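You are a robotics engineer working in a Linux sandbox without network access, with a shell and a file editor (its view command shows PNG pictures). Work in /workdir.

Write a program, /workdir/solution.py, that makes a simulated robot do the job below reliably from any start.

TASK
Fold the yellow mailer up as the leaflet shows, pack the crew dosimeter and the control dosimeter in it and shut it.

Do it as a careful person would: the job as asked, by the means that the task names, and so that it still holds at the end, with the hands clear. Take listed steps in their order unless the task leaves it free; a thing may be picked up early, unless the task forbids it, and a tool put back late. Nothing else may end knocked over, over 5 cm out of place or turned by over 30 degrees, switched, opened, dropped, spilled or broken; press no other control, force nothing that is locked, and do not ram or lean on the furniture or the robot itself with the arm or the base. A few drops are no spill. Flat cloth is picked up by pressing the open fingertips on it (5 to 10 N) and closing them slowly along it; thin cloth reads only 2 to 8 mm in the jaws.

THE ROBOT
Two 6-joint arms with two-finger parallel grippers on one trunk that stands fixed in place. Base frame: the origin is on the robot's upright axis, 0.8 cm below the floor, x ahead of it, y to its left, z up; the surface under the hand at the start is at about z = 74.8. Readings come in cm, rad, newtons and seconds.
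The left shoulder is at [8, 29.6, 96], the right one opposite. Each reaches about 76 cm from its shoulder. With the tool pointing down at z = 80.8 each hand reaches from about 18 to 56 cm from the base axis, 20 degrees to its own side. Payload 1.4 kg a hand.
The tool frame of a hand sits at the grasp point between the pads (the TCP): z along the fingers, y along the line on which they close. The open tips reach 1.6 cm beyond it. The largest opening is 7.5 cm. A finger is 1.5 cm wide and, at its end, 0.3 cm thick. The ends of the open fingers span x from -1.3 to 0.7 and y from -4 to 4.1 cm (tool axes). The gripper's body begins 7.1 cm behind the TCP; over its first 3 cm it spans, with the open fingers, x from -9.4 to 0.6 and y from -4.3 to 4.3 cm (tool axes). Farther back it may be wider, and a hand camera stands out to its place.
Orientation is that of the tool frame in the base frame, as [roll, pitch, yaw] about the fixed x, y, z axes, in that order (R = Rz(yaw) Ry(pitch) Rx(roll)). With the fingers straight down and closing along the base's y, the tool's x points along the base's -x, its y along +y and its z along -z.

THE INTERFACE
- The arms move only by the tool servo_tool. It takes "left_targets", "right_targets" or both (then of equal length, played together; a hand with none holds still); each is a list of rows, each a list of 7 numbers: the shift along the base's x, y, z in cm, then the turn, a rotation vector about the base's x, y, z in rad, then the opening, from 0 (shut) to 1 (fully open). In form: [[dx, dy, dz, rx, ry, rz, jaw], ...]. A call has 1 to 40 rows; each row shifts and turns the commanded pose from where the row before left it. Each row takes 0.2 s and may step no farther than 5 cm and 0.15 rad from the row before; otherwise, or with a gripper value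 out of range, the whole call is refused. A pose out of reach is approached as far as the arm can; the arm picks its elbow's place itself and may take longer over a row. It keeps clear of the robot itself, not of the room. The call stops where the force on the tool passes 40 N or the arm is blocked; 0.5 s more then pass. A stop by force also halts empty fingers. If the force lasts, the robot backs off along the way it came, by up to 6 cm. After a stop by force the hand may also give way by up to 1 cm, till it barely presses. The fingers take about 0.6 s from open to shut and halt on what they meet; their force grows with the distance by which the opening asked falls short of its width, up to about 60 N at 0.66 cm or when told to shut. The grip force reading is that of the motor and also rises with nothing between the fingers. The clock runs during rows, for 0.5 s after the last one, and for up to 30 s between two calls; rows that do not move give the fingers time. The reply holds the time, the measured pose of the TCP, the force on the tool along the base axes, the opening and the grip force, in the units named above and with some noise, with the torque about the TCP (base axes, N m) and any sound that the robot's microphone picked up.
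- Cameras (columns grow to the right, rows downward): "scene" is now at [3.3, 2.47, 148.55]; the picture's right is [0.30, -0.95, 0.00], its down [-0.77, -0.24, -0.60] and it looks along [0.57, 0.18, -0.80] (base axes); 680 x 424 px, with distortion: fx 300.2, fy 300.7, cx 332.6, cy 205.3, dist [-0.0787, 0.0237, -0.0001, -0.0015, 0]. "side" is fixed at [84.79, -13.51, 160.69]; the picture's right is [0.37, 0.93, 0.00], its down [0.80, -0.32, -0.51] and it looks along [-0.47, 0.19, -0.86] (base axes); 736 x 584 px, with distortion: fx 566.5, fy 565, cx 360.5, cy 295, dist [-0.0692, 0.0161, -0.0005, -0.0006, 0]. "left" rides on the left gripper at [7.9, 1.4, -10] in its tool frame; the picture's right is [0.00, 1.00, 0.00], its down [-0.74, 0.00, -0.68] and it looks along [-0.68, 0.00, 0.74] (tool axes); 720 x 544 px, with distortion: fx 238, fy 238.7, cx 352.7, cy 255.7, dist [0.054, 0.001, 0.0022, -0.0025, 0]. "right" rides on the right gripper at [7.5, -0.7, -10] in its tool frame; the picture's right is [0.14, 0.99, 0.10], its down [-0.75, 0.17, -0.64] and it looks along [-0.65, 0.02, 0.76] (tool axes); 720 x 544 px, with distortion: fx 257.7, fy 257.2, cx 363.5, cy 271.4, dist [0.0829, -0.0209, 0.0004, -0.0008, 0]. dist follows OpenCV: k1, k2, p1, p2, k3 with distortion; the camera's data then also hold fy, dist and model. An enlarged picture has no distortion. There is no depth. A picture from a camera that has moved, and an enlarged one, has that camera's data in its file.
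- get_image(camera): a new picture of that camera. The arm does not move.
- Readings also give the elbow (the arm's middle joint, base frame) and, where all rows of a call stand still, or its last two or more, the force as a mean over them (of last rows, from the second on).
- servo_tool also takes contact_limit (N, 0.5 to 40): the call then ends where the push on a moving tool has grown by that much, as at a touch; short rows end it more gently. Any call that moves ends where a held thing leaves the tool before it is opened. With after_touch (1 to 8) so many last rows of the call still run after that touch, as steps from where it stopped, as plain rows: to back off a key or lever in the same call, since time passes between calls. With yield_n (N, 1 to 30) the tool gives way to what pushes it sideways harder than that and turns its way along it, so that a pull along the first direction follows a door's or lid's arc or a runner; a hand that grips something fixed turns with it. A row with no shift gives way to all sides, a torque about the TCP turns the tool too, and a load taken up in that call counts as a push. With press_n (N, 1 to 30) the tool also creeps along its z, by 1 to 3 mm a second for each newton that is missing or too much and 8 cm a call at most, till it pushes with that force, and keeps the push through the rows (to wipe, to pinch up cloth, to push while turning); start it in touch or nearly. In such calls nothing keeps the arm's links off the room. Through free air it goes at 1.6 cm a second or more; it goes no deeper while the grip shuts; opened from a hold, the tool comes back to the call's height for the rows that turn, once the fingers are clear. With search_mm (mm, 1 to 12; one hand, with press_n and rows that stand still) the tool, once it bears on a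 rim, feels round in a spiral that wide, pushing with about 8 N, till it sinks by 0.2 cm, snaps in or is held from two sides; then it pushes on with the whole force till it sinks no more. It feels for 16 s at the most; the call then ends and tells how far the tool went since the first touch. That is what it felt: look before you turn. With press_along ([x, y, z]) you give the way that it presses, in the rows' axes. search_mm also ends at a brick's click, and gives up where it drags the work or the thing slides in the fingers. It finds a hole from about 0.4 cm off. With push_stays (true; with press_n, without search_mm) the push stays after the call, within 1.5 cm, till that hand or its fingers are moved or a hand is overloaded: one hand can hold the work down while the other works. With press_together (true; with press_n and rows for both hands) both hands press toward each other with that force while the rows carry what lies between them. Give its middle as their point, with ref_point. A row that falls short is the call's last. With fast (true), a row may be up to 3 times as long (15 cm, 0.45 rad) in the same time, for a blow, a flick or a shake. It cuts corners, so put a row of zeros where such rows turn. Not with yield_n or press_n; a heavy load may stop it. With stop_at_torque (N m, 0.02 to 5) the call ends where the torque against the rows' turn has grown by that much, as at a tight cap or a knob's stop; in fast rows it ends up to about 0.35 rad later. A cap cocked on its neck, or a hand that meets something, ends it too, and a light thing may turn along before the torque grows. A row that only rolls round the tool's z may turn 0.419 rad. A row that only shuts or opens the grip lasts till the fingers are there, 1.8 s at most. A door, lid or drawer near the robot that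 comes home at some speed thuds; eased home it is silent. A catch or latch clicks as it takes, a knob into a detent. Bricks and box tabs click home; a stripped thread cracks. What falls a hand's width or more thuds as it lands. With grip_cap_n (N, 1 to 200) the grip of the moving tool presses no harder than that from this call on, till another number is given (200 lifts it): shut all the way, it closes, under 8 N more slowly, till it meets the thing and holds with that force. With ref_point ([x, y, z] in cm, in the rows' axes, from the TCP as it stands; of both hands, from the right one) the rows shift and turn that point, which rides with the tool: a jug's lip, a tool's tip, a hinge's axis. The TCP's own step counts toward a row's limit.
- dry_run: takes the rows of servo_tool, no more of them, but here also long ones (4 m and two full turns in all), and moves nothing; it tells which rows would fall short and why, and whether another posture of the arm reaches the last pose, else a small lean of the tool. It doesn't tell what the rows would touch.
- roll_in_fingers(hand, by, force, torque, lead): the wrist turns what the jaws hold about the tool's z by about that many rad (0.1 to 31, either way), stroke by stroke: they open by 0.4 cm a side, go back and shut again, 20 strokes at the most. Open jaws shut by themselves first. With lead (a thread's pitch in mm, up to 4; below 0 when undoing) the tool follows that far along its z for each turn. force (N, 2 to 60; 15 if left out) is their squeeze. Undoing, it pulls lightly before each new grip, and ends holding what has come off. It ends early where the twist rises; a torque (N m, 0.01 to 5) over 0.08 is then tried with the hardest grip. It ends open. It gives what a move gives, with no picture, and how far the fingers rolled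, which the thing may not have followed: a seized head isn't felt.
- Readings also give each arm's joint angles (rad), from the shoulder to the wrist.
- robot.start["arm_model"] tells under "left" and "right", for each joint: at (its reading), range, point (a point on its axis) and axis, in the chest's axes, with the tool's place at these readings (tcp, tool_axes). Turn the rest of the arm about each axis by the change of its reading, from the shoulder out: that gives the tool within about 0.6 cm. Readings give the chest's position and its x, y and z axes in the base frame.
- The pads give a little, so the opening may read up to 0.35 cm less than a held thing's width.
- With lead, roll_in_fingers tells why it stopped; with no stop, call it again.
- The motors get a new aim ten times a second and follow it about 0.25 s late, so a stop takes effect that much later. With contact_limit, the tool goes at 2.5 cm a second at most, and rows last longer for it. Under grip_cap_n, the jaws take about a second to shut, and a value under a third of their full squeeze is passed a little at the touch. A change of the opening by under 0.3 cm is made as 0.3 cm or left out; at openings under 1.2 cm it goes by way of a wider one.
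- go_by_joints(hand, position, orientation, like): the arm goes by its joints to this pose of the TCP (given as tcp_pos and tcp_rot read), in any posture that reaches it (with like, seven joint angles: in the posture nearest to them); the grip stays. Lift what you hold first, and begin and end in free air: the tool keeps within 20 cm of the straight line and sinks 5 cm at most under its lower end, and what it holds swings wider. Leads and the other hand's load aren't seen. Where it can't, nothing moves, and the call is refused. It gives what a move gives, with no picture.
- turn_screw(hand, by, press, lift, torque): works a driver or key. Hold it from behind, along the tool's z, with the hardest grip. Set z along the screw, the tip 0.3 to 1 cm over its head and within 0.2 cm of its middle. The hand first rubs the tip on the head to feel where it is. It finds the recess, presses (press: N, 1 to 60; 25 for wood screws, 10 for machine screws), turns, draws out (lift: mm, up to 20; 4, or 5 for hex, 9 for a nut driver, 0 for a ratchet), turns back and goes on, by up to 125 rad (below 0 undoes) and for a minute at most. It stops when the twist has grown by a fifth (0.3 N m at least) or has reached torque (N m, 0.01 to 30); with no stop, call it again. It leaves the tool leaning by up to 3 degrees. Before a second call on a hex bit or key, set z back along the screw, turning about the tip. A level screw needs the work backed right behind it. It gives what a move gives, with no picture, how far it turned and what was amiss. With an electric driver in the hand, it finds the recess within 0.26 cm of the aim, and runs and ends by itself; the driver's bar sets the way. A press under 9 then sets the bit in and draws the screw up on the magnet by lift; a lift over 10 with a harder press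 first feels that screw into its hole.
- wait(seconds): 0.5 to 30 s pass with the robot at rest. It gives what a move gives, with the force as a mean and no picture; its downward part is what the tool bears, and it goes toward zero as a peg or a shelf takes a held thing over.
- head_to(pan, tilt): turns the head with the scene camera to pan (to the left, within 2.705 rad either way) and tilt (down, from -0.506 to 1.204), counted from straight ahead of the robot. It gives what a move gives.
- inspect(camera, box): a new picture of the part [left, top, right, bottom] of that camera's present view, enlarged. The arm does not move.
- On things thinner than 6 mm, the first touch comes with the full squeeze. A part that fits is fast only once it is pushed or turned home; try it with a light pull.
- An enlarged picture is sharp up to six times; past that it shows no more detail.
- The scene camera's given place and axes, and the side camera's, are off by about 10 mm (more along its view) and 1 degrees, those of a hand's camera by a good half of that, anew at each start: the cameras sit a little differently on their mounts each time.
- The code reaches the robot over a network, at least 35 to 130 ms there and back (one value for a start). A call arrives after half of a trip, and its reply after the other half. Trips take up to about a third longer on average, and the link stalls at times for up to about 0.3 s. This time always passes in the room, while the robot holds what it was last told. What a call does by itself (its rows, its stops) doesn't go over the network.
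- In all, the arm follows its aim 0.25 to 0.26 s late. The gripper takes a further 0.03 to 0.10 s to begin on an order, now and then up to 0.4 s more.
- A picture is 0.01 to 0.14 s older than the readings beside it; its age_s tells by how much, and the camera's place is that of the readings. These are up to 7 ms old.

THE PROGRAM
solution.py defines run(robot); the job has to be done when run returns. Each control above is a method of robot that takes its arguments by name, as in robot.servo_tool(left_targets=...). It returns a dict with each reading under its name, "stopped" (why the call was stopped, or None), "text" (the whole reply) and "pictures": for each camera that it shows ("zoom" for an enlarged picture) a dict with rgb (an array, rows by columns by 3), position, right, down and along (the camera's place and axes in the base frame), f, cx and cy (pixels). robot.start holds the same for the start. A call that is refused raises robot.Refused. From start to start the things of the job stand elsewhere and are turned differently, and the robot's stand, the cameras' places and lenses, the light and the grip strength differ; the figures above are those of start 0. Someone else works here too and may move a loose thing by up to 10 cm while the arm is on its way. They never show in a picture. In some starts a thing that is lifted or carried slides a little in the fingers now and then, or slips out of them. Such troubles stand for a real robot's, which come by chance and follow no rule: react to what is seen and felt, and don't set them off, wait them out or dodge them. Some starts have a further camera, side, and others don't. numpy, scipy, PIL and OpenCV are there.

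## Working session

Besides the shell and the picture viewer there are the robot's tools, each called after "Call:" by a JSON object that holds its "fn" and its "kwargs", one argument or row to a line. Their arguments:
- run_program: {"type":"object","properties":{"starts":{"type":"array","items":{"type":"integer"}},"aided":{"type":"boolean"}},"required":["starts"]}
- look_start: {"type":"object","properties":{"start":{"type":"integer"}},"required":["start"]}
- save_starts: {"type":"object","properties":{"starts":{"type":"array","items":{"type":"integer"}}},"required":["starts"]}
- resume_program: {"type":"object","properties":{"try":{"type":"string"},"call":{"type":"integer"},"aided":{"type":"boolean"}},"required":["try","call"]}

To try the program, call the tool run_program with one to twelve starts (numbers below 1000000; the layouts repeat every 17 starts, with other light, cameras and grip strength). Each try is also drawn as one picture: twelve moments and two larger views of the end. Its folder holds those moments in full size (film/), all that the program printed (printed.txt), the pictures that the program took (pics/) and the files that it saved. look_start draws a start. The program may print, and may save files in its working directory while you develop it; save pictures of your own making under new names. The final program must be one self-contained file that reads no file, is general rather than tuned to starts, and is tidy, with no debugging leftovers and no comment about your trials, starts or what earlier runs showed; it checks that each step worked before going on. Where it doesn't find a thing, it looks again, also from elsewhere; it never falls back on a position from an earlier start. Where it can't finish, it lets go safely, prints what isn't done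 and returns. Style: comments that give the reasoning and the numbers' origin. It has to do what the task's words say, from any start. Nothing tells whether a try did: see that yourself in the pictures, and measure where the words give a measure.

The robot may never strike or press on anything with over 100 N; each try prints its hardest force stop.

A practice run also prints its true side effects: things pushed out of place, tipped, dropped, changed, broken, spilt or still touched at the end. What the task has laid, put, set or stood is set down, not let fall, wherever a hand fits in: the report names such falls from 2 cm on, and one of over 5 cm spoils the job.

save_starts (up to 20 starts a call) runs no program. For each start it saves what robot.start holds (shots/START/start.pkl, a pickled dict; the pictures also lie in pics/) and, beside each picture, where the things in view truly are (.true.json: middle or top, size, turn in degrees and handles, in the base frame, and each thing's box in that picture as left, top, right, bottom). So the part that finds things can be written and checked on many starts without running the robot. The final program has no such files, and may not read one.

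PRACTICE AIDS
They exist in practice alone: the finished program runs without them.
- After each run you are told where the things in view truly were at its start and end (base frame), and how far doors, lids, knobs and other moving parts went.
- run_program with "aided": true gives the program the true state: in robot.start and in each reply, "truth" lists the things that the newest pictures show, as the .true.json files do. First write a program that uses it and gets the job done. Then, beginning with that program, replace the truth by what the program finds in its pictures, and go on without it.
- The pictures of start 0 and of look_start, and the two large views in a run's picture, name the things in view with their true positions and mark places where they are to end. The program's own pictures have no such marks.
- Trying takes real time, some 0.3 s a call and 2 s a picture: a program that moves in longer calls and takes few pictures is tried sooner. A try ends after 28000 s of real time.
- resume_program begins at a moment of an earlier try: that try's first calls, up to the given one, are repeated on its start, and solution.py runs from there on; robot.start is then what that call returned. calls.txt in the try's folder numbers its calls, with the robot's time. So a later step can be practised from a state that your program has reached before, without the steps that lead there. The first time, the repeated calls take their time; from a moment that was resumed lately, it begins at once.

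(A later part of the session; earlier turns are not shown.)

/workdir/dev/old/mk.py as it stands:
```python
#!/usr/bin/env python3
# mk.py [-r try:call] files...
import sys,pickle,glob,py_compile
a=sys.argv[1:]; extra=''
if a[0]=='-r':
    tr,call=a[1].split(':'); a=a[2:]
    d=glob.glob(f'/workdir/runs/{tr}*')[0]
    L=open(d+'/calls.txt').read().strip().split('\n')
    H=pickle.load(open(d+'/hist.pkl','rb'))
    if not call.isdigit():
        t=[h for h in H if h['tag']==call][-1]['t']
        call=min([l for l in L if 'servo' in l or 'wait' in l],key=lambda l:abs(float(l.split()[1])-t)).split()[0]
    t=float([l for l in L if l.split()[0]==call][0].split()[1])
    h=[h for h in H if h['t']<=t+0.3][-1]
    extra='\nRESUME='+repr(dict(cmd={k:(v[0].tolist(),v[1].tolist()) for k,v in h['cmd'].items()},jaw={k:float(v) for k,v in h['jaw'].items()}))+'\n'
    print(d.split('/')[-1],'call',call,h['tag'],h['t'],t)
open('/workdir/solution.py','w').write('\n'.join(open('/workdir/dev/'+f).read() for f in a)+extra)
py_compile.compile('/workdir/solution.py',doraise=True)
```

```bash
cd /workdir/dev && cat job1.py job2.py harness.py mk.py steps.txt
```

```text
    def turn_round(self):
        """Turns the mailer by its front wall till that faces the robot, or as far as the wrist goes."""
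        rig, s, box = self.rig, -self.lid_side, self.box
        grip, first = self.eased(s), self.frame()

        def state(t, share):
            return dict(x=box['x'] + t * (self.home[0] - box['x']), y=box['y'] + t * (self.home[1] - box['y']), yaw=box['yaw'] + t * share * wrap(-90 - box['yaw']))

        def at(t, share):
            now = state(t, share)
            R = rot(Z, now['yaw'] - box['yaw'])
            return Aim(R @ (grip.pos - first.origin) + [now['x'], now['y'], first.origin[2] + 0.5], R @ grip.rot)

        share = max(k for k in np.arange(0, 1.01, 0.02) if k == 0 or leeway(s, at(1, k)) > 0.12)
        rig.move({s: [at(t, share) for t in np.linspace(0, 1, 7)]}, speed=10)
        free = rig.aim[s]._replace(gap=5)
        rig.move({s: [free, moved(free, 6 * Z), self.aside(s)]}, hold=0.2)
        self.look(dict(PLACE, front=15, back=6, lid=8, tuck=8), dict(state(1, share), front=65))

    # ------------------------------------------------------------ ears and side walls

    def grip_front(self, s, frame, angle=89, gap=0, up=0, out=0, push=0):
        """Hand s across the front wall, near its own end and leaning out of the other hand's way."""
        L, W, H = self.sizes
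        return frame.swung(-W / 2 * Y, 90 - angle).at(s, (L / 2 - 3.5, -W / 2 - out, H - 2.7 + up), 36, 0, -90, gap, push=-push * Z)

    def take_front(self, s):
        """Pinches the front wall, sets it upright and brings the mailer square before the robot."""
        rig, frame, angle = self.rig, self.frame(), self.box['front']
        out = (self.box['H'] - 1.5) * cosd(angle)
        rig.move({s: [self.grip_front(s, frame, 88, 5, up, out) for up in (5, 0.3)]})
        self.pinch(s, [self.grip_front(s, frame, 88, 5 * k, 0.3, out * (0.4 + 0.6 * k)) for k in np.linspace(1, 0, 6)], 200)
        up = rig.pose(s).pos[2] - self.grip_front(s, frame).pos[2]
        self.box.update(x=self.home[0], y=self.home[1], yaw=-90, front=89)
        rig.move({s: self.grip_front(s, self.frame(), up=up, push=2)}, speed=5, hold=0.4)
        self.look(dict(PLACE, front=3, back=6, lid=8, tuck=8))

    def let_go(self, s):
        free = self.eased(s)._replace(gap=3)
        self.rig.move({s: [self.eased(s), free, moved(free, Z - 8 * free.rot[:, 2]), self.aside(s)]}, hold=0.2)

    def fold_ears(self, s):
        """Sweeps a fingertip round each ear's crease till the ear lies nearly on its wall; it springs back to square."""
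        rig, (L, W, H) = self.rig, self.sizes
        frame = self.frame()

        def back(e, r=0.46 * W - 1.6, behind=0):
            # Low on the ear, or the push would fold the back wall instead.
            z, pitch, spin = (np.interp(e, (70, 160), ends) for ends in ((1, 1.5), (25, 36), (15, 30)))
            place = (L / 2 - 0.22 + r * cosd(e) + 0.4 * sind(e), W / 2 + behind - r * sind(e) + 0.6 * cosd(e), z + 0.15 * behind)
            return frame.at(s, place, 46, pitch, spin)

        def front(e, r=3.2, z=H - 2.6):
            place = (L / 2 - 0.22 + r * cosd(e) + 0.6 * sind(e), -W / 2 + r * sind(e) - 0.4 * cosd(e), z)
            return frame.at(s, place, 36, -5, -90)

        rig.move({s: [moved(back(0, 10), 3 * Z), back(0, 8, 2.7), back(0, behind=2.7)]})
        rig.move({s: [back(e) for e in range(4, 165, 20)]}, speed=6)
        rig.wait(12)
        rig.move({s: [back(e) for e in (140, 115, 90)] + [back(35, 7)]}, speed=8)
        rig.move({s: [front(25, 10, 4), front(-15, 8.5), front(-30, 4)]})
        rig.move({s: [front(e) for e in range(0, 169, 24)]}, speed=6, hold=3)
        rig.move({s: [front(e) for e in (140, 115, 90)] + [front(35, 8), self.aside(s)]}, speed=10, hold=0.2)
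        ears = {('back ear', s): 88, ('front ear', s): 88}
        self.look({**dict(PLACE, front=3, back=6, lid=8, tuck=8), **dict.fromkeys(ears, 10)}, ears, scan=dict.fromkeys(ears, range(-8, 90, 12)))

    def raise_side(self, s):
        """Lifts the mailer by its front wall, gets a finger under the side flap and stands that up."""
        rig, (L, W, H) = self.rig, self.sizes
        frame, held, end = self.frame(), self.rig.aim[-s], 2 * H + 0.4
        at = lambda r, a, lean=50, pitch=20: frame.at(s, polar(L / 2, -1, end + r, a, 0.3), lean, pitch)
        rig.move({-s: moved(held, 4.5 * Z + 0.7 * frame.axes[:, 1]), s: at(3, 9)})
        rig.move({s: [at(2, 5), at(-2, 8)]}, speed=6)
        rig.move({-s: held, s: at(-2, 22)}, speed=6)
        rig.move({s: [at(-2, *pose) for pose in ((40, 48, 23), (60, 45, 26), (78, 42, 30), (92, 40, 32))]}, speed=8, hold=4)
        rig.move({s: [at(-2, 70, 43, 28), at(-2, 40, 48, 23), at(3, 30)]}, speed=8)
        if ('inner', -s) not in self.box:
            self.nudge(s)
        self.look({**dict(PLACE, back=6, lid=8, tuck=8), ('outer', s): 10, ('top', s): 10}, {('outer', s): 45, ('top', s): 5},
                  scan={('outer', s): range(0, 80, 10)})

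    def nudge(self, s):
        """Tips the back wall upright from behind a wing: if it leans back, its ear stands higher than the side wall."""
        L, W, H = self.sizes
        at = lambda out, behind: self.frame().at(s, (L / 2 + H - 3.2 + out, W / 2 + behind, H + 0.5 * W), 58, 25)
        self.rig.move({s: [at(9, -3), at(4, 0), at(4, 5), at(0, 5)]})
        self.rig.move({s: [at(0, -0.3), at(0, 2.5)]}, speed=4)
        self.rig.move({s: [at(5, 2.5), self.aside(s)]}, hold=0.2)

    def lean_lid(self, s):
        """Bends the lid back a little, so that its wing clears the side flap and the box lies open for packing."""
        L, W, H = self.sizes
        at = lambda a, out=0: self.frame().at(s, (L / 2 - 2.5 + out, W / 2 - 0.5 - 0.7 * W * sind(a), H + 0.7 * W * cosd(a)), 40, 28, -90)
        self.rig.move({s: [at(25, 8), at(25)]})
        self.rig.move({s: [at(0), at(-17), at(-32)]}, speed=6, hold=1)
        self.rig.move({s: [at(-10), at(20), at(25, 8), self.aside(s)]}, hold=0.2)
        self.look(dict(PLACE, lid=8, tuck=5), dict(lid=-5))

    def roll_side(self, s):
        """With the outer finger behind the wall, the inner one rolls the flap over it and down; the jaws end as a pinch."""
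        rig, (L, W, H) = self.rig, self.sizes
        frame, r = self.frame(), H - 1.8

        def over(a, lean, gap=None, force=2, up=0):
            place = (L / 2 - 0.3 - r * sind(a) + 0.3 * cosd(a), -1, H + 0.2 + r * cosd(a) + 0.15 * sind(a) + up)
            gap = gap or (r * sind(a) + 0.8) / cosd(lean)
            return frame.at(s, place, lean, 32, gap=gap, finger=1, push=-force * np.array([cosd(a), 0, sind(a)]))

        at = lambda r, a, lean, pitch: frame.at(s, polar(L / 2, -1, 2 * H + r, a, 0.3), lean, pitch)
        rig.move({s: [at(4, 25, 50, 20), at(-1.6, 25, 50, 20)]})
        rig.move({s: [at(-1.6, *pose) for pose in ((40, 48, 23), (60, 45, 26), (78, 42, 30), (92, 40, 32))]}, speed=8)
        rig.move({s: [over(10, 35, 4), over(30, 30, 5.5), over(55, 25, 5.8), over(80, 22, 5.6)]}, speed=5, grip_cap_n=200)
        rig.move({s: [over(100, 15), over(120, 7), over(140, 0, force=0)]}, speed=4)
        rig.move({s: over(156, -8, force=0, up=0.7)}, speed=4)
        seat = lambda lean, force: frame.at(s, (L / 2 - 0.3, -1, H + 1 - r), lean, 32, push=-force * Z)
        rig.move({s: seat(-8, 0)}, speed=4, hold=1.6, grip_cap_n=20)
        for lean in -3, 2:
            rig.move({s: seat(lean, 2)}, speed=4, hold=0.4)
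        rig.heard = 0
        for lean in -6, -12, -17, -22:
            rig.move({s: seat(lean, 7)}, speed=4, hold=0.4)
            if rig.heard:
                break
        rig.move({s: seat(0, 2)}, speed=4)
        free = self.eased(s)._replace(gap=2.5)
        rig.move({s: [self.eased(s), free, moved(free, 4 * Z - 1.5 * X), self.aside(s)]}, hold=0.2, grip_cap_n=200)
        self.look({**dict(PLACE, back=6, lid=8, tuck=8), ('outer', s): 8, ('inner', s): 10}, {('outer', s): 90, ('top', s): 90, ('inner', s): 90})
    # ------------------------------------------------------------ packing

    def grip_brick(self, s, frame, up=0, gap=0, place=(0, 0), lean=0, push=0):
        """The jaws on a dosimeter's long sides, pitched so that in the box they clear both front wall and lid."""
        return frame.at(s, (place[0], place[1] - 1.3, 0.7 + up), lean, 29, gap=gap, push=-push * Z)

    def approach(self, brick):
        """The hand, and the frame along the dosimeter, with most leeway for taking it; and that leeway."""
        ways = [(s, Frame(*brick.foot, brick.yaw + turned)) for s in SIDES for turned in (-90, 90)
                if cosd(brick.yaw + turned + 90) > -0.25]
        return max(((min(leeway(s, self.grip_brick(s, frame, up)) for up in (0, 6)) - (s * brick.foot[1] > 5), s, frame)
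                    for s, frame in ways), key=lambda way: way[0])

    def pack(self, name, half):
        """Lays a dosimeter in that half of the box."""
        rig, (L, W, H) = self.rig, self.sizes
        brick = self.dosimeter(name)
        for _ in range(3):
            room, s, frame = self.approach(brick)
            if room > 0.15 and abs(brick.foot[1] - self.box['y']) > 20 and brick.foot[0] > 35:
                break
            self.shove(brick, (max(41, self.edge(-30, 30) + 7), self.box['y'] + 29 * np.sign(brick.foot[1] - self.box['y'])))
            brick = self.dosimeter(name)
        rig.move({s: self.grip_brick(s, frame, 6, 7.5)}, speed=15, hold=0.4)
        near = find_dosimeter(self.eyes.hand(s), name, self.table, self.box['z'], self.hue)
        if not near:
            raise Failed(f'the {name} dosimeter has been moved')
        brick = near
        room, s, frame = self.approach(brick)
        rig.move({s: [self.grip_brick(s, frame, up, 7.5) for up in (3.5, 0)]}, speed=6)
        self.pinch(s, [self.grip_brick(s, frame)], 20)
        width, up = rig.reading(s).gap, frame.place(s, rig.tip(s))[2] - 0.7

        def carry(path, speed):
            if not 3.5 < rig.reading(s).gap < 6:
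                raise Failed(f'the {name} dosimeter is not in the jaws')
            rig.move({s: path}, speed=speed)

        box, u = self.frame(), s * half * (width / 2 + 0.55)
        inside = lambda z, v=0, **more: self.grip_brick(s, box, up + z, place=(u, v), lean=-7 * s * half, **more)
        beside = lambda z: self.grip_brick(s, box, z, place=(L / 2 + 9, 0))
        carry([self.grip_brick(s, frame, 2.5), beside(2.5)], 10)
        carry([beside(H + 2.8), inside(H + 2.8)], 10)
        carry([inside(0.8), inside(0.45, 0.3)], 5)
        free = self.eased(s)._replace(gap=width + 0.9)
        rig.move({s: free}, hold=0.4)
        rig.move({s: [moved(free, 2.5 * Z), inside(H, -2, gap=2), beside(H + 2), self.aside(s)]}, speed=10, hold=0.2)
        self.look(dict(PLACE, lid=8, tuck=8))

    def pack_both(self):
        half = -int(np.sign(self.dosimeter('crew').foot[1] - self.dosimeter('control').foot[1]))
        self.pack('crew', half)
        self.pack('control', -half)

    # ------------------------------------------------------------ the lid

    def lid_frame(self, closed):
        """The frame that has the lid upright over the back wall, when it is in fact closed by that angle."""
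        L, W, H = self.sizes
        frame = self.frame()
        frame.origin += H * cosd(self.box['back']) * frame.axes[:, 1]
        return frame.swung((0, W / 2, H), closed)

    def grip_lid(self, s, closed, up=0, gap=0, back=0):
        """Hand s down over the tuck flap, on the lid's upper edge."""
        L, W, H = self.sizes
        return self.lid_frame(closed).at(s, (L / 2 - 4 + 1.5 * up, W / 2 + back, H + W - 2 + up), 48, 0, -90, gap)

    @property
    def closed(self):
        return self.box['back'] + self.box['lid'] - 90

    def take_lid(self, s):
        back = self.box['W'] * sind(10 - self.closed)
        self.rig.move({s: [self.grip_lid(s, 10, up, 5, back) for up in (4, 0)]})
        self.pinch(s, [self.grip_lid(s, 10, 0, 5 * k, back * k) for k in (0.7, 0.35, 0)], 200)
        self.look(dict(PLACE, lid=5), dict(lid=100 - self.box['back'], tuck=0))

    def fold_wing(self, s):
        """Sweeps a fingertip round the wing's crease, as for the ears, while the other hand holds the lid."""
        rig, (L, W, H) = self.rig, self.sizes
        frame = self.lid_frame(self.closed)

        def at(e, r=H - 2.2):
            place = (L / 2 - 0.82 + r * cosd(e) + 0.6 * sind(e), W / 2 - r * sind(e) + 0.4 * cosd(e), H + 0.58 * W)
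            return frame.at(s, place, 58, np.interp(e, (20, 150), (-5, 30)), -90)

        rig.move({s: [at(-10, 11), at(-18, 7), at(-45, H - 1.4)]})
        rig.move({s: [at(e) for e in range(0, 169, 24)]}, speed=6)
        rig.wait(10)
        rig.move({s: [at(e) for e in (140, 115, 90)] + [at(35, 8), self.aside(s)]}, speed=10, hold=0.2)
        self.look({**PLACE, 'lid': 5, ('wing', s): 10}, {('wing', s): 92}, scan={('wing', s): range(0, 110, 12)})

    def crease_tuck(self, s):
        """Pinches the tuck flap and bends it past square. The wrist turns only 75 degrees, so the lid leans back for the rest."""
        rig, (L, W, H) = self.rig, self.sizes

        def at(closed, total, up=0, gap=0):
            frame = self.lid_frame(closed).swung((0, W / 2, H + W - 0.2), total - closed)
            return frame.at(s, (L / 2 - 6.5 + up, W / 2, H + W + 1.1 + up), 32, 0, -90, gap)

        total = max(10, self.closed + self.box['tuck'])
        rig.move({s: [moved(at(self.closed, total, 5, 5), -8 * s * Y), at(self.closed, total, 5, 5), at(self.closed, total, 0, 5)]})
        self.pinch(s, [at(self.closed, total)], 200)
        rig.move({s: [at(-15, max(total, 25)), at(-40, 55), at(-42, 75)]}, speed=6, hold=2)
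        closed = max(c for c in range(-20, 25, 5) if c == -20 or min(leeway(s, at(c, c + 48, up)) for up in (0, 4.5)) > 0.12)
        rig.move({s: [at(-20, 60), at(closed, closed + 48)]}, speed=6, hold=1)
        rig.move({s: [at(closed - 12, closed + 44, up, gap) for up, gap in ((0, 0), (0, 4), (4.5, 4))] + [self.aside(s)]}, hold=0.2)
        self.look(dict(PLACE, lid=10, tuck=10), dict(lid=closed - 18, tuck=60))

    def on_tuck(self, s, closed, folded, off=0.4, push=0):
        L, W, H = self.sizes
        way = lambda a: np.array([0, -sind(a), cosd(a)])
        total = closed + folded
        place = (0, W / 2, H) + (W - 0.2) * way(closed) + (H - 2.1) * way(total) + off * way(total - 90)
        return self.lid_frame(0).at(s, place, 43, np.interp(total, (60, 165), (0, 25)), -90, push=-push * way(total - 90))

    def tuck_in(self, s):
        rig, (L, W, H) = self.rig, self.sizes
        stop = lambda out, behind, up, push=0: self.lid_frame(0).at(-s, (out - 0.5, W / 2 + 0.6 + behind, H - 1.6 + up), 42, 0, -90, push=-push * Y)
        start = self.on_tuck(s, self.closed, self.box['tuck'], 2.5)
        rig.move({s: [moved(start, -12 * s * Y), start]})
        for closed, folded in zip(np.linspace(self.closed, 48, 4), (62, 70, 76, 82)):
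            rig.move({s: self.on_tuck(s, closed, folded, push=1.5)}, speed=6)
        rig.move({-s: [stop(14, 3, 3), stop(0, 3, 0), stop(0, 1.5, 0)]})
        rig.move({-s: stop(0, 0, 0)}, speed=4)
        for pose in (52, 98), (58, 112), (66, 112), (72, 108), (78, 102):
            rig.move({s: self.on_tuck(s, *pose, push=3), -s: stop(0, 0, 0, 2)}, speed=4)
        top = lambda closed, off, push=0: self.lid_frame(0).at(-s, (3, W / 2 - 0.72 * W * sind(closed), H + off + 0.72 * W * cosd(closed)),
                                                               45, 0, -90, push=-push * Z)
        rig.move({-s: [stop(0, 1, 0), stop(2, 1, 6), top(78, 2.5), top(78, 0.6)]}, speed=8)
        away = self.on_tuck(s, 72, 100, 3)
        rig.move({s: [away, self.aside(s)]}, speed=8)
        rig.move({-s: [top(90, 0.6), top(91, 0.5, 6)]}, speed=3)
        rig.wait(15)
        rig.move({-s: [top(90, 0.6), top(90, 5), self.aside(-s)]}, speed=6, hold=0.2)
        self.look(dict(PLACE, lid=10), dict(lid=90, tuck=92))

# ================================================================ development harness
import sys, time, pickle, json, base64, zlib, traceback
np.set_printoptions(precision=1, suppress=True, linewidth=200)
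SH={'front wall':'F','back wall':'B','lid':'lid','tuck flap':'tuck'}
KEY={'F':'front','B':'back','lid':'lid','tuck':'tuck'}
for _s,_a in HAND.items():
    for _n,_k,_m in (('front ear','fe','front ear'),('back ear','be','back ear'),('outer wall','O','outer'),('wall top','T','top'),('inner wall','I','inner'),('lid wing','W','wing')):
        SH[_a+' '+_n]=_a[0]+_k; KEY[_a[0]+_k]=(_m,_s)
TRUTH={}; HIST=[]; LOOKS=[]
def say(*a):
    with open('log.txt','a') as f: print(*a,file=f)
def vec(v,n=1): return '['+' '.join(f'{x:.{n}f}' for x in v)+']'
def angs(r):
    T={t['name'].replace('yellow mailer ',''):t for t in r.get('truth',[])}; m=T.get('yellow mailer')
    return (f"{vec(m['centre'])} {m['yaw']:.0f}/{m['tilt']} " if m else '')+' '.join(f"{SH[n]}={T[n]['now']:.0f}" for n in SH if n in T and abs(T[n]['now'])>1.5)
def boxtext(b): return f"{vec([b[k] for k in 'xyz'])} {b['yaw']:.0f}/{b.get('tilt',0):.0f} "+' '.join(f"{k}={b[n]:.0f}" for k,n in KEY.items() if abs(b.get(n,0))>1.5)
class Spy:
    def __init__(s,robot): s.r=robot; s.Refused=robot.Refused; s.start=robot.start if 'left_tcp_pos' in robot.start else robot.wait(seconds=.5); s.t=s.start['t']; s.last=s.start
    def __getattr__(s,name):
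        def call(**kw):
            r=getattr(s.r,name)(**kw); s.t=r.get('t',s.t); s.last=r
            for t in r.get('truth',[]): TRUTH[t['name'].replace('yellow mailer ','')]=t
            return r
        return call
def caller():
    f=sys._getframe(2); return f'{f.f_code.co_name}:{f.f_lineno-f.f_code.co_firstlineno}'
_move=Rig.move
def move(self,paths,*a,**kw):
    tag=caller(); ends={s:p if isinstance(p,Aim) else p[-1] for s,p in paths.items()}
    for s,p in paths.items():
        m=min(leeway(s,x) for x in ([p] if isinstance(p,Aim) else p))
        if m<.05: say('   IK!',tag,s,round(m,2))
    try: _move(self,paths,*a,**kw)
    finally:
        r=self.reply; out=f"{r['t']:.0f} {tag}"
        for s,e in ends.items(): out+=f" {HAND[s][0]} e{vec(self.pose(s).pos-e.pos)} F{vec(self.force(s),0)}"+(f" g{self.reading(s).gap}" if self.reading(s).gap>.05 else '')
        known=('t:','left_','right_','left joints','right joints','chest','head pan')
        say(out,*[l[:90] for l in r['text'].split('\n') if not l.startswith(known)],'::',angs(r))
        HIST.append(dict(tag=tag,t=r['t'],aim=dict(self.aim),pose={s:self.pose(s) for s in SIDES},truth=r.get('truth')))
Rig.move=move
_look=Job.look
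def look(self,*a,**kw):
    tag=caller()
    before=dict(self.box)
    try: return _look(self,*a,**kw)
    finally:
        LOOKS.append(dict(tag=tag,a=a,kw=kw,before=before,after=dict(self.box),truth=dict(TRUTH),
            views=[{k:(cv2.imencode('.png',v)[1] if k in('rgb','hidden') else v) for k,v in vars(w).items() if k!='yellow'} for w in self.views]))
        pickle.dump(LOOKS,open('looks.pkl','wb'))
        say('   LOOK',tag,vec(self.agreed,0),boxtext(self.box),'  TRUE',angs(self.robot.last))
Job.look=look
def plain(x):
    if isinstance(x,(Aim,Brick)): return (type(x).__name__,*x)
    if isinstance(x,dict): return {k:plain(v) for k,v in x.items()}
    if isinstance(x,list): return [plain(v) for v in x]
    return x
def fancy(x):
    if isinstance(x,tuple) and len(x) and isinstance(x[0],str) and x[0] in('Aim','Brick'): return globals()[x[0]](*x[1:])
    if isinstance(x,dict): return {k:fancy(v) for k,v in x.items()}
    return x
def parts(job): return dict(job=job,rig=job.rig,eyes=job.eyes)
def checkpoint(job,i):
    job.rig.wait(.5)
    st={n:plain({k:v for k,v in vars(o).items() if k not in('robot','rig','eyes','views')}) for n,o in parts(job).items()}
    if st['eyes']['whole']: st['eyes']['whole']['rgb']=np.zeros_like(st['eyes']['whole']['rgb'])
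    CHECK[i]=(job.robot.t,st); pickle.dump(CHECK,open('check.pkl','wb')); pickle.dump(plain(HIST),open('hist.pkl','wb'))
CHECK={}; RESUME=None; SIDE={}
def snap(job,size=22):
    r=job.robot
    if 'x' not in job.box: return
    if 'c' not in SIDE:
        try: SIDE['c']=View(r.get_image(camera='side')['pictures']['side'])
        except r.Refused: SIDE['c']=None
    p=job.frame().origin+6*Z; v=SIDE['c']
    if v is None: job.eyes.scene(p,size); return
    m=v.project(p)[0][0]; h=size*v.focal/np.linalg.norm(p-v.pos)*[1,.8]
    r.inspect(camera='side',box=np.r_[np.maximum(m-h,0),np.minimum(m+h,v.size)].astype(int).tolist())
def run(robot):
    job=Job(Spy(robot))
    if RESUME:
        for n,o in parts(job).items(): vars(o).update(fancy(pickle.loads(zlib.decompress(base64.b64decode(RESUME)))[n]))
    try:
        for step in PLAN_STEPS:
            checkpoint(job,step); say('==',step); t0=time.process_time()
            exec('job.'+step)
            say('   cpu',round(time.process_time()-t0,1),'box',boxtext(job.box))
            snap(job)
        checkpoint(job,'end'); print('DONE',angs(job.rig.reply))
    except Failed as e: print('FAILED',step,e,angs(job.rig.reply)); say('FAILED',e); snap(job)
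    except Exception: print(traceback.format_exc()[-700:])
    pickle.dump(plain(HIST),open('hist.pkl','wb')); json.dump(TRUTH,open('truth.json','w'))
#!/usr/bin/env python3
"""mk.py [-r RUN] [-x extra.py] step step ... | first..last"""
import sys,pickle,glob,py_compile,base64,zlib,os
D='/workdir/dev/'; a=sys.argv[1:]; run=None; more=[]
while a[0] in('-r','-x'):
    if a[0]=='-r': run=a[1]
    else: more.append(a[1])
    a=a[2:]
ALL=open(D+'steps.txt').read().split()
steps=[]
for x in a:
    if '..' in x:
        i,j=[[k for k,s in enumerate(ALL) if s.startswith(n)][0] if n else None for n in x.split('..')]; steps+=ALL[i:None if j is None else j+1]
    else: steps.append(x)
extra=f'\nPLAN_STEPS={steps!r}\n'
if run:
    run,_,at=run.partition(':')
    d=glob.glob(f'/workdir/runs/{run}*')[0]; C=pickle.load(open(d+'/check.pkl','rb')); t,st=C[at or steps[0]]
    L=[l.split() for l in open(d+'/calls.txt').read().strip().split('\n') if 'wait' in l]
    call=min(L,key=lambda l:abs(float(l[1])-t)); print(os.path.basename(d),'call',call[0],call[1],t)
    extra+='RESUME='+repr(base64.b64encode(zlib.compress(pickle.dumps(st))))+'\n'
files=['core.py','see.py','eyes.py']+sorted(os.path.basename(f) for f in glob.glob(D+'job[0-8].py'))+['harness.py']+more
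open('/workdir/solution.py','w').write('\n'.join(open(D+f).read() for f in files)+extra)
py_compile.compile('/workdir/solution.py',doraise=True)
survey() make_room() slide() start_lid() raise_back() fold_walls() turn_round()
take_front(-1) fold_ears(1) let_go(-1) take_front(1) fold_ears(-1) raise_side(-1) roll_side(-1) let_go(1)
take_front(-1+0) lean_lid(1) raise_side(1) roll_side(1) let_go(-1+0)
pack_both() take_lid(-1) fold_wing(1) let_go(-1-0) take_lid(1) fold_wing(-1) let_go(1+0) take_front(-1-0) crease_tuck(1) let_go(-1*1) tuck_in(1)
```

```bash
cd /workdir/dev; ls /workdir/runs | tail -20; cat l.sh l3.sh m.py mock.py col.py
```

```text
052_start25
052_start31
053_start17
053_start18
053_start19
053_start25
054_start17
054_start18
054_start21
054_start25
055_start17
056_start17
057_start17
058_start17
059_start17
060_start17
061_start17
062_start17
063_start17
064_start17
#!/bin/bash
# l.sh run_glob from to [exclude] [width]
for d in /workdir/runs/$1*; do echo "# $(basename $d)"; sed -n "/== $2/,/== ${3:-zzz}/p" $d/log.txt | grep -Ev "cpu|^==|${4:-zzzz}" | sed -E 's/-0([] ])/0\1/g; s/([[ -])0\./\1./g; s/  +/ /g' | cut -c1-${5:-200}; done
#!/bin/bash
/workdir/dev/l.sh "$1" "$2" "$3" "$4" 400 | sed -E 's/ [lr]([fb]e|O|T|I)=(8[5-9]|9[0-6])//g; s/ [FB]=(8[7-9]|9[0-1])//g; s/ 7[2-5]\.[0-9]\]/]/g' | cut -c1-${5:-220}
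#!/usr/bin/env python3
import sys; sys.path.insert(0,'/workdir/dev')
from util import *
# m.py run pattern cols width [slice]
run=sorted(glob.glob('/workdir/runs/*'))[-1] if sys.argv[1]=='-' else glob.glob(f'/workdir/runs/{sys.argv[1]}*')[0]
fs=[f for f in sorted(glob.glob(run+'/pics/*'+sys.argv[2]+'*.png')) if not os.path.basename(f).startswith('000')]
if len(sys.argv)>5: fs=eval('fs['+sys.argv[5]+']')
ims=[]
for f in fs:
    im=np.array(Image.open(f).convert('RGB')); cv2.putText(im,os.path.basename(f)[:-4],(5,22),0,.7,(255,255,255),2); ims.append(im)
montage(ims,int(sys.argv[3]),'/tmp/a.png',int(sys.argv[4])); print(run,len(fs))
"""Runs the steps on kinematics alone and reports the least leeway."""
from lib import *
import sys
LOW={}
def mmove(self,paths,speed=12,hold=0,**kw):
    f=sys._getframe(1)
    while f.f_code.co_name in('pinch','press'): f=f.f_back
    tag=f'{f.f_code.co_name}:{f.f_lineno-f.f_code.co_firstlineno}'
    for s,p in paths.items():
        p=[self.aim[s]]+([p] if isinstance(p,Aim) else p)
        for a,b in zip(p,p[1:]):
            for t in (.33,.67,1):
                c=Aim(a.pos+t*(b.pos-a.pos),turn(t*rotvec(b.rot@a.rot.T))@a.rot); m=leeway(s,c)
                pts=c.pos+np.array([[9.8,2,-13],[9.8,-2,-13],[9.8,0,-10],[-10,4.5,-8],[-10,-4.5,-8],[-8,0,-16]])@c.rot.T
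                beam=min([x-17 for x,y,z in pts if z<91 and abs(y)<40]+[9])
                o=LOW.setdefault(tag,[9,None,9,None])
                if m<o[0]: o[:2]=m,(CASE,s,joints_for(s,c.pos,c.rot))
                if beam<o[2]: o[2:]=beam,CASE
        self.aim[s]=p[-1]
Rig.move=mmove; Rig.wait=lambda s,t:0; Rig.pose=lambda self,s:self.aim[s]
def mk(L,W,H,z):
    j=Job.__new__(Job); j.rig=Rig.__new__(Rig); j.box=dict(L=L,W=W,H=H,z=z); j.rig.aim={s:j.aside(s) for s in SIDES}; j.rig.reply=dict(text='click'); j.rig.heard=1
    j.rig.reading=lambda s:j.rig.aim[s]._replace(gap=.13)
    return j
def mlook(self,doubts,expected={},hands=(),scan={}):
    self.box={**self.box,**expected}
    if 'lid' in doubts: self.box.setdefault('lid',5)
    return self.box
Job.look=mlook
if __name__=='__main__':
    steps=open('steps.txt').read().split()[3:]
    for D in ((15.6,12.7,5.7),(17.4,10.6,4.7),(18.4,11.8,5.8)):
        for z in (73,75):
            for x1,x2 in ((35,37),(41,44)):
                CASE=(D,z,x1,x2); j=mk(*D,z); j.lid_side=1; j.home=(x2,0); j.box.update(x=x1,y=4,yaw=180)
                for st in steps:
                    if not st.startswith('pack'): exec('j.'+st)
    for k,o in LOW.items():
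        if o[0]<.12: print(k,round(o[0],2),o[1])
        if o[2]<1: print(k,'beam',round(o[2],1),o[3])
from lib import *
import itertools
def line(a,b,d=.5):
    a,b=np.array(a,float),np.array(b,float); n=int(np.linalg.norm(b-a)/d)+2; return a+np.linspace(0,1,n)[:,None]*(b-a)
def boxpts(lo,hi,d=1.):
    g=[np.linspace(l,h,int((h-l)/d)+2) for l,h in zip(lo,hi)]; P=np.array(list(itertools.product(*g)))
    return P[((P==lo)|(P==hi)).sum(1)>=2]
from functools import cache
@cache
def handpts(gap):
    prof=[(.6,-6.3),(.6,1.6),(-.5,1.6),(-5.5,-3.6),(-9.4,-5.3),(-9.6,-6.3)]
    e=np.vstack([line(a,b) for a,b in zip(prof,prof[1:])]); th=np.interp(e[:,1],(-6.3,-4.9,-1,1.6),(2.6,2.4,.7,.25))*np.interp(e[:,0],(-9.6,-5,-1),(.7,.8,1))
    f=np.vstack([np.c_[e[:,0],s*(gap/2+k*th),e[:,1]] for s in(1,-1) for k in(0,1)])
    return dict(tip=f[f[:,2]>0],finger=f[f[:,2]<=0],body=boxpts([-9.8,-4.5,-8.7],[.6,4.5,-6.8]),cam=np.r_[boxpts([6.6,-2.4,-13],[9.8,2.4,-9.6]),line((-2,0,-11.5),(7,0,-11.5),1)])
def pdist(P,c):
    if len(c)==10 and np.linalg.norm(c[0]-c[-1])<1: c=c[3:7]
    n=unit(np.cross(c-c.mean(0),np.roll(c,-1,0)-c.mean(0)).sum(0))
    a=c; b=np.roll(c,-1,0); d=b-a; t=np.clip(((P[:,None]-a)*d).sum(2)/(d*d).sum(1),0,1); e=np.linalg.norm(P[:,None]-a-t[...,None]*d,axis=2).min(1)
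    return np.where((np.cross(d,P[:,None]-a)@n>=0).all(1),abs((P-c[0])@n),e)
def clear(s,aim,C,z,skip=()):
    out={}
    for k,P in handpts(aim.gap).items():
        P=aim.pos+P@aim.rot.T
        if k!='tip': out[k,'table']=P[:,2].min()-z; out[k,'beam']=P[:,0].min()-17
        for n,c in C.items():
            if (k,n) not in skip: out[k,n]=pdist(P,c).min()
    out['ik',0]=10*leeway(s,aim)
    return out
def far(aim): return max((aim.pos+P@aim.rot.T)[:,0].max() for P in handpts(aim.gap).values())
def worst(out,n=3): return ' '.join(f"{k[0]}/{k[1] if isinstance(k[1],(str,int)) else k[1][0]}={v:.1f}" for k,v in sorted(out.items(),key=lambda x:x[1])[:n])
DIMS=[(15.6,12.7,5.7),(17.4,10.6,4.7),(18.4,11.2,5.8)]
def best(fn,grid,top=3):
    res=[]
    for v in itertools.product(*grid.values()):
        kw=dict(zip(grid,v)); o={}
        for D in DIMS:
            for k,x in fn(*D,**kw).items(): o[k]=min(o.get(k,99),x)
        sv=sorted(o.values()); res.append((sv[0]+.1*sv[1]+.05*sv[2],kw,o))
    res.sort(key=lambda r:-r[0])
    for r in res[:top]: print('   ',*r[1].values(),' ',worst(r[2],4))
def state(L,W,H,only=None,**kw):
    st=dict(L=L,W=W,H=H,x=38,y=0,z=74,yaw=-90); st.update({(k.replace('_',' '),1) if k in('front_ear','back_ear','wing','outer','top','inner') else k:v for k,v in kw.items()})
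    return {n:c for n,c in corners(st).items() if (n if isinstance(n,str) else n[0]) in only and (isinstance(n,str) or n[1]==1)}
F=Frame(38,0,74)
```

View /workdir/start0/pics/000_side.png

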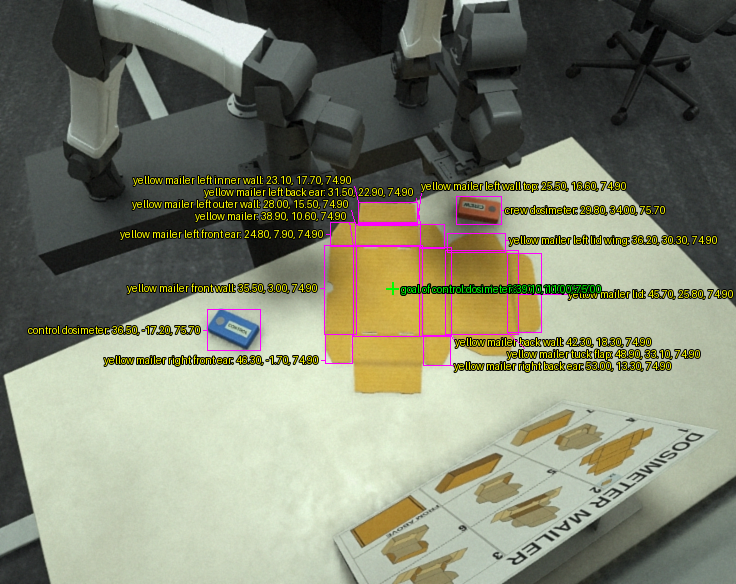

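```bash
cd /workdir/dev && ls ../runs/064_start17 && cat ../runs/064_start17/printed.txt | tail -20; ./l3.sh 064 pack_both zzz; ./l3.sh 063 crease_tuck zzz
```

```text
calls.txt
check.pkl
film
film.png
hist.pkl
log.txt
looks.pkl
pics
printed.txt
solution.py
truth.json
FAILED pack_both() the control dosimeter is not in the jaws [39.8 1.1 74.9] -89/0 F=90 B=89 lid=-4 tuck=4 lO=90 lT=88 lI=92 rO=90 rT=87 rI=93
# 064_start17
461 shove:12 l e[.1 -.0 .0] F[0 1 0] :: [39.8 1.1] -89/0 lid=-4
465 shove:13 l e[-.1 -.4 -.3] F[-2 1 1] :: [39.8 1.1] -89/0 lid=-4
469 shove:14 l e[-.0 -.2 -.4] F[0 0 -1] :: [39.8 1.1] -89/0 lid=-4 tuck=4
473 pack:10 l e[-.0 -.1 .1] F[-1 1 1] g7.5 :: [39.8 1.1] -89/0 lid=-4 tuck=4
474 pack:16 l e[-.0 -.2 .1] F[0 0 1] g7.5 :: [39.8 1.1] -89/0 lid=-4
479 pinch:1 l e[-.1 -.1 -.0] F[0 0 1] g4.48 :: [39.8 1.1] -89/0 lid=-4
481 carry:3 l e[-.3 .2 -.3] F[1 -1 -1] g4.48 :: [39.8 1.1] -89/0 lid=-4 tuck=4
484 carry:3 l e[-.4 -.1 -.3] F[-1 2 -1] g4.48 :: [39.8 1.1] -89/0 lid=-4 tuck=4
486 carry:3 l e[-.2 -.2 .2] F[-1 0 2] g4.48 :: [39.8 1.1] -89/0 lid=-4
488 pack:32 l e[-.1 -.1 -.0] F[0 1 0] g5.38 :: [39.8 1.1] -89/0 lid=-4
493 pack:33 l e[-.1 -.2 -.2] F[0 -1 0] :: [39.8 1.1] -89/0 tuck=4
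 LOOK pack:34 [389 399] [38.9 .6] -89/0 lid=-3 tuck=3 TRUE [39.8 1.1] -89/0 lid=-4 tuck=4
497 pack:10 r e[-.1 .2 .1] F[-1 0 0] g7.5 :: [39.8 1.1] -89/0 lid=-4 tuck=4
498 pack:16 r e[.1 .3 .2] F[1 0 0] g7.5 :: [39.8 1.1] -89/0 lid=-4 tuck=4
503 pinch:1 r e[.0 .2 .0] F[0 0 3] g4.48 :: [39.8 1.1] -89/0 lid=-4 tuck=4
506 move:27 l e[-.1 -.1 .0] F[0 0 0] r e[-.1 -.0 -.2] F[2 0 0] g0.09 :: [39.8 1.1] -89/0 lid=-4 tuck=4
506 carry:3 r e[-.1 -.0 -.2] F[2 0 0] g0.09 :: [39.8 1.1] -89/0 lid=-4 tuck=4
FAILED the control dosimeter is not in the jaws
# 063_start17
605 crease_tuck:9 r e[-.2 -.1 -.2] F[-1 0 0] g5.0 :: [39.8 .5] -90/0 lid=2 tuck=4 rW=86
608 pinch:1 r e[-.1 .0 -.1] F[0 -1 0] g0.1 :: [39.5 .4] -89/0 lid=8 tuck=2 rW=86
612 crease_tuck:11 r e[.2 .3 1.5] F[-1 -1 3] g0.11 :: [45.4 1.0] -88/2 tuck=80 rW=86
615 crease_tuck:13 r e[.2 .2 .2] F[0 0 0] g0.1 :: [39.9 .6] -88/0 B=92 lid=17 tuck=45 rW=86
621 crease_tuck:14 r e[-.5 .1 -.5] F[-1 1 0] :: [39.9 .6] -88/0 rW=86
 LOOK crease_tuck:15 [349 395] [38.9 .1] -89/0 lid=6 tuck=51 lW=91 rW=92 TRUE [39.9 .6] -88/0 tuck=41 rW=86
627 tuck_in:4 r e[-.4 -.0 -.3] F[-2 0 0] :: [39.9 .6] -88/0 lid=3 tuck=41 rW=86
628 tuck_in:6 r e[-.5 -.1 -1.0] F[2 1 2] :: [39.9 .6] -88/0 B=92 lid=15 tuck=46 rW=86
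630 tuck_in:6 r e[-.0 .0 -.6] F[1 0 2] :: [39.9 .6] -88/0 B=92 lid=30 tuck=46 rW=86
631 tuck_in:6 r e[.2 -.0 -.4] F[1 1 2] :: [39.9 .6] -88/0 B=92 lid=46 tuck=45 rW=87
632 tuck_in:6 r e[.3 .0 -.3] F[2 0 0] :: [39.9 .6] -88/0 B=92 lid=61 tuck=42 lW=-6 rW=87
637 tuck_in:7 l e[-.1 1.9 -.5] F[2 -2 -1] :: [39.9 .6] -88/0 B=92 lid=61 tuck=42 lW=-6 rW=87
638 tuck_in:8 l e[.3 1.9 -.2] F[-1 2 2] :: [39.9 .6] -88/0 B=92 lid=61 tuck=42 lW=-6 rW=87
639 tuck_in:10 r e[.2 -.1 .1] F[-1 -1 2] l e[.2 1.8 -.2] F[4 0 1] :: [39.9 .7] -88/0 B=92 lid=67 tuck=41 lW=-10 rW=88
640 tuck_in:10 r e[1.5 .4 1.2] F[1 0 1] l e[.2 1.9 -.2] F[1 -1 0] :: [39.9 .7] -88/0 B=92 lid=65 tuck=41 lW=-10 rW=88
641 tuck_in:10 r e[2.0 .6 1.6] F[0 -1 2] l e[.2 1.9 -.2] F[2 0 -1] :: [39.9 .7] -88/0 B=92 lid=71 tuck=41 lW=-14 rW=88
642 tuck_in:10 r e[2.2 .7 1.8] F[1 -1 3] l e[.2 1.9 -.2] F[2 1 1] :: [39.9 .7] -88/0 B=92 lid=77 tuck=41 lW=-18 rW=88
643 tuck_in:10 r e[2.2 .7 1.8] F[1 0 2] l e[.1 1.8 -.2] F[2 0 0] :: [39.9 .7] -88/0 B=92 lid=85 tuck=41 rW=88
647 tuck_in:13 l e[.3 1.8 .3] F[-1 0 2] :: [39.6 .6] -87/0 lid=85 tuck=41 lW=-24 rW=88
653 tuck_in:15 r e[-.3 .2 -.5] F[0 0 0] :: [40.1 -1.8] -76/0 B=92 lid=72 tuck=40 lW=-16 rW=88
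656 tuck_in:16 l e[.3 1.7 .4] F[-2 1 8] :: [40.1 -1.8] -76/0 B=92 lid=87 tuck=36 lW=-25 rW=88
679 tuck_in:18 l e[-.0 1.5 .1] F[-1 0 0] :: [39.7 -1.7] -74/0 tuck=36 lW=-12 rW=87
 LOOK tuck_in:19 [291 368] [38.7 -2.2] 106/0 lid=89 tuck=92 lW=91 rW=92 TRUE [39.7 -1.7] -74/0 tuck=36 lW=-12 rW=87
```

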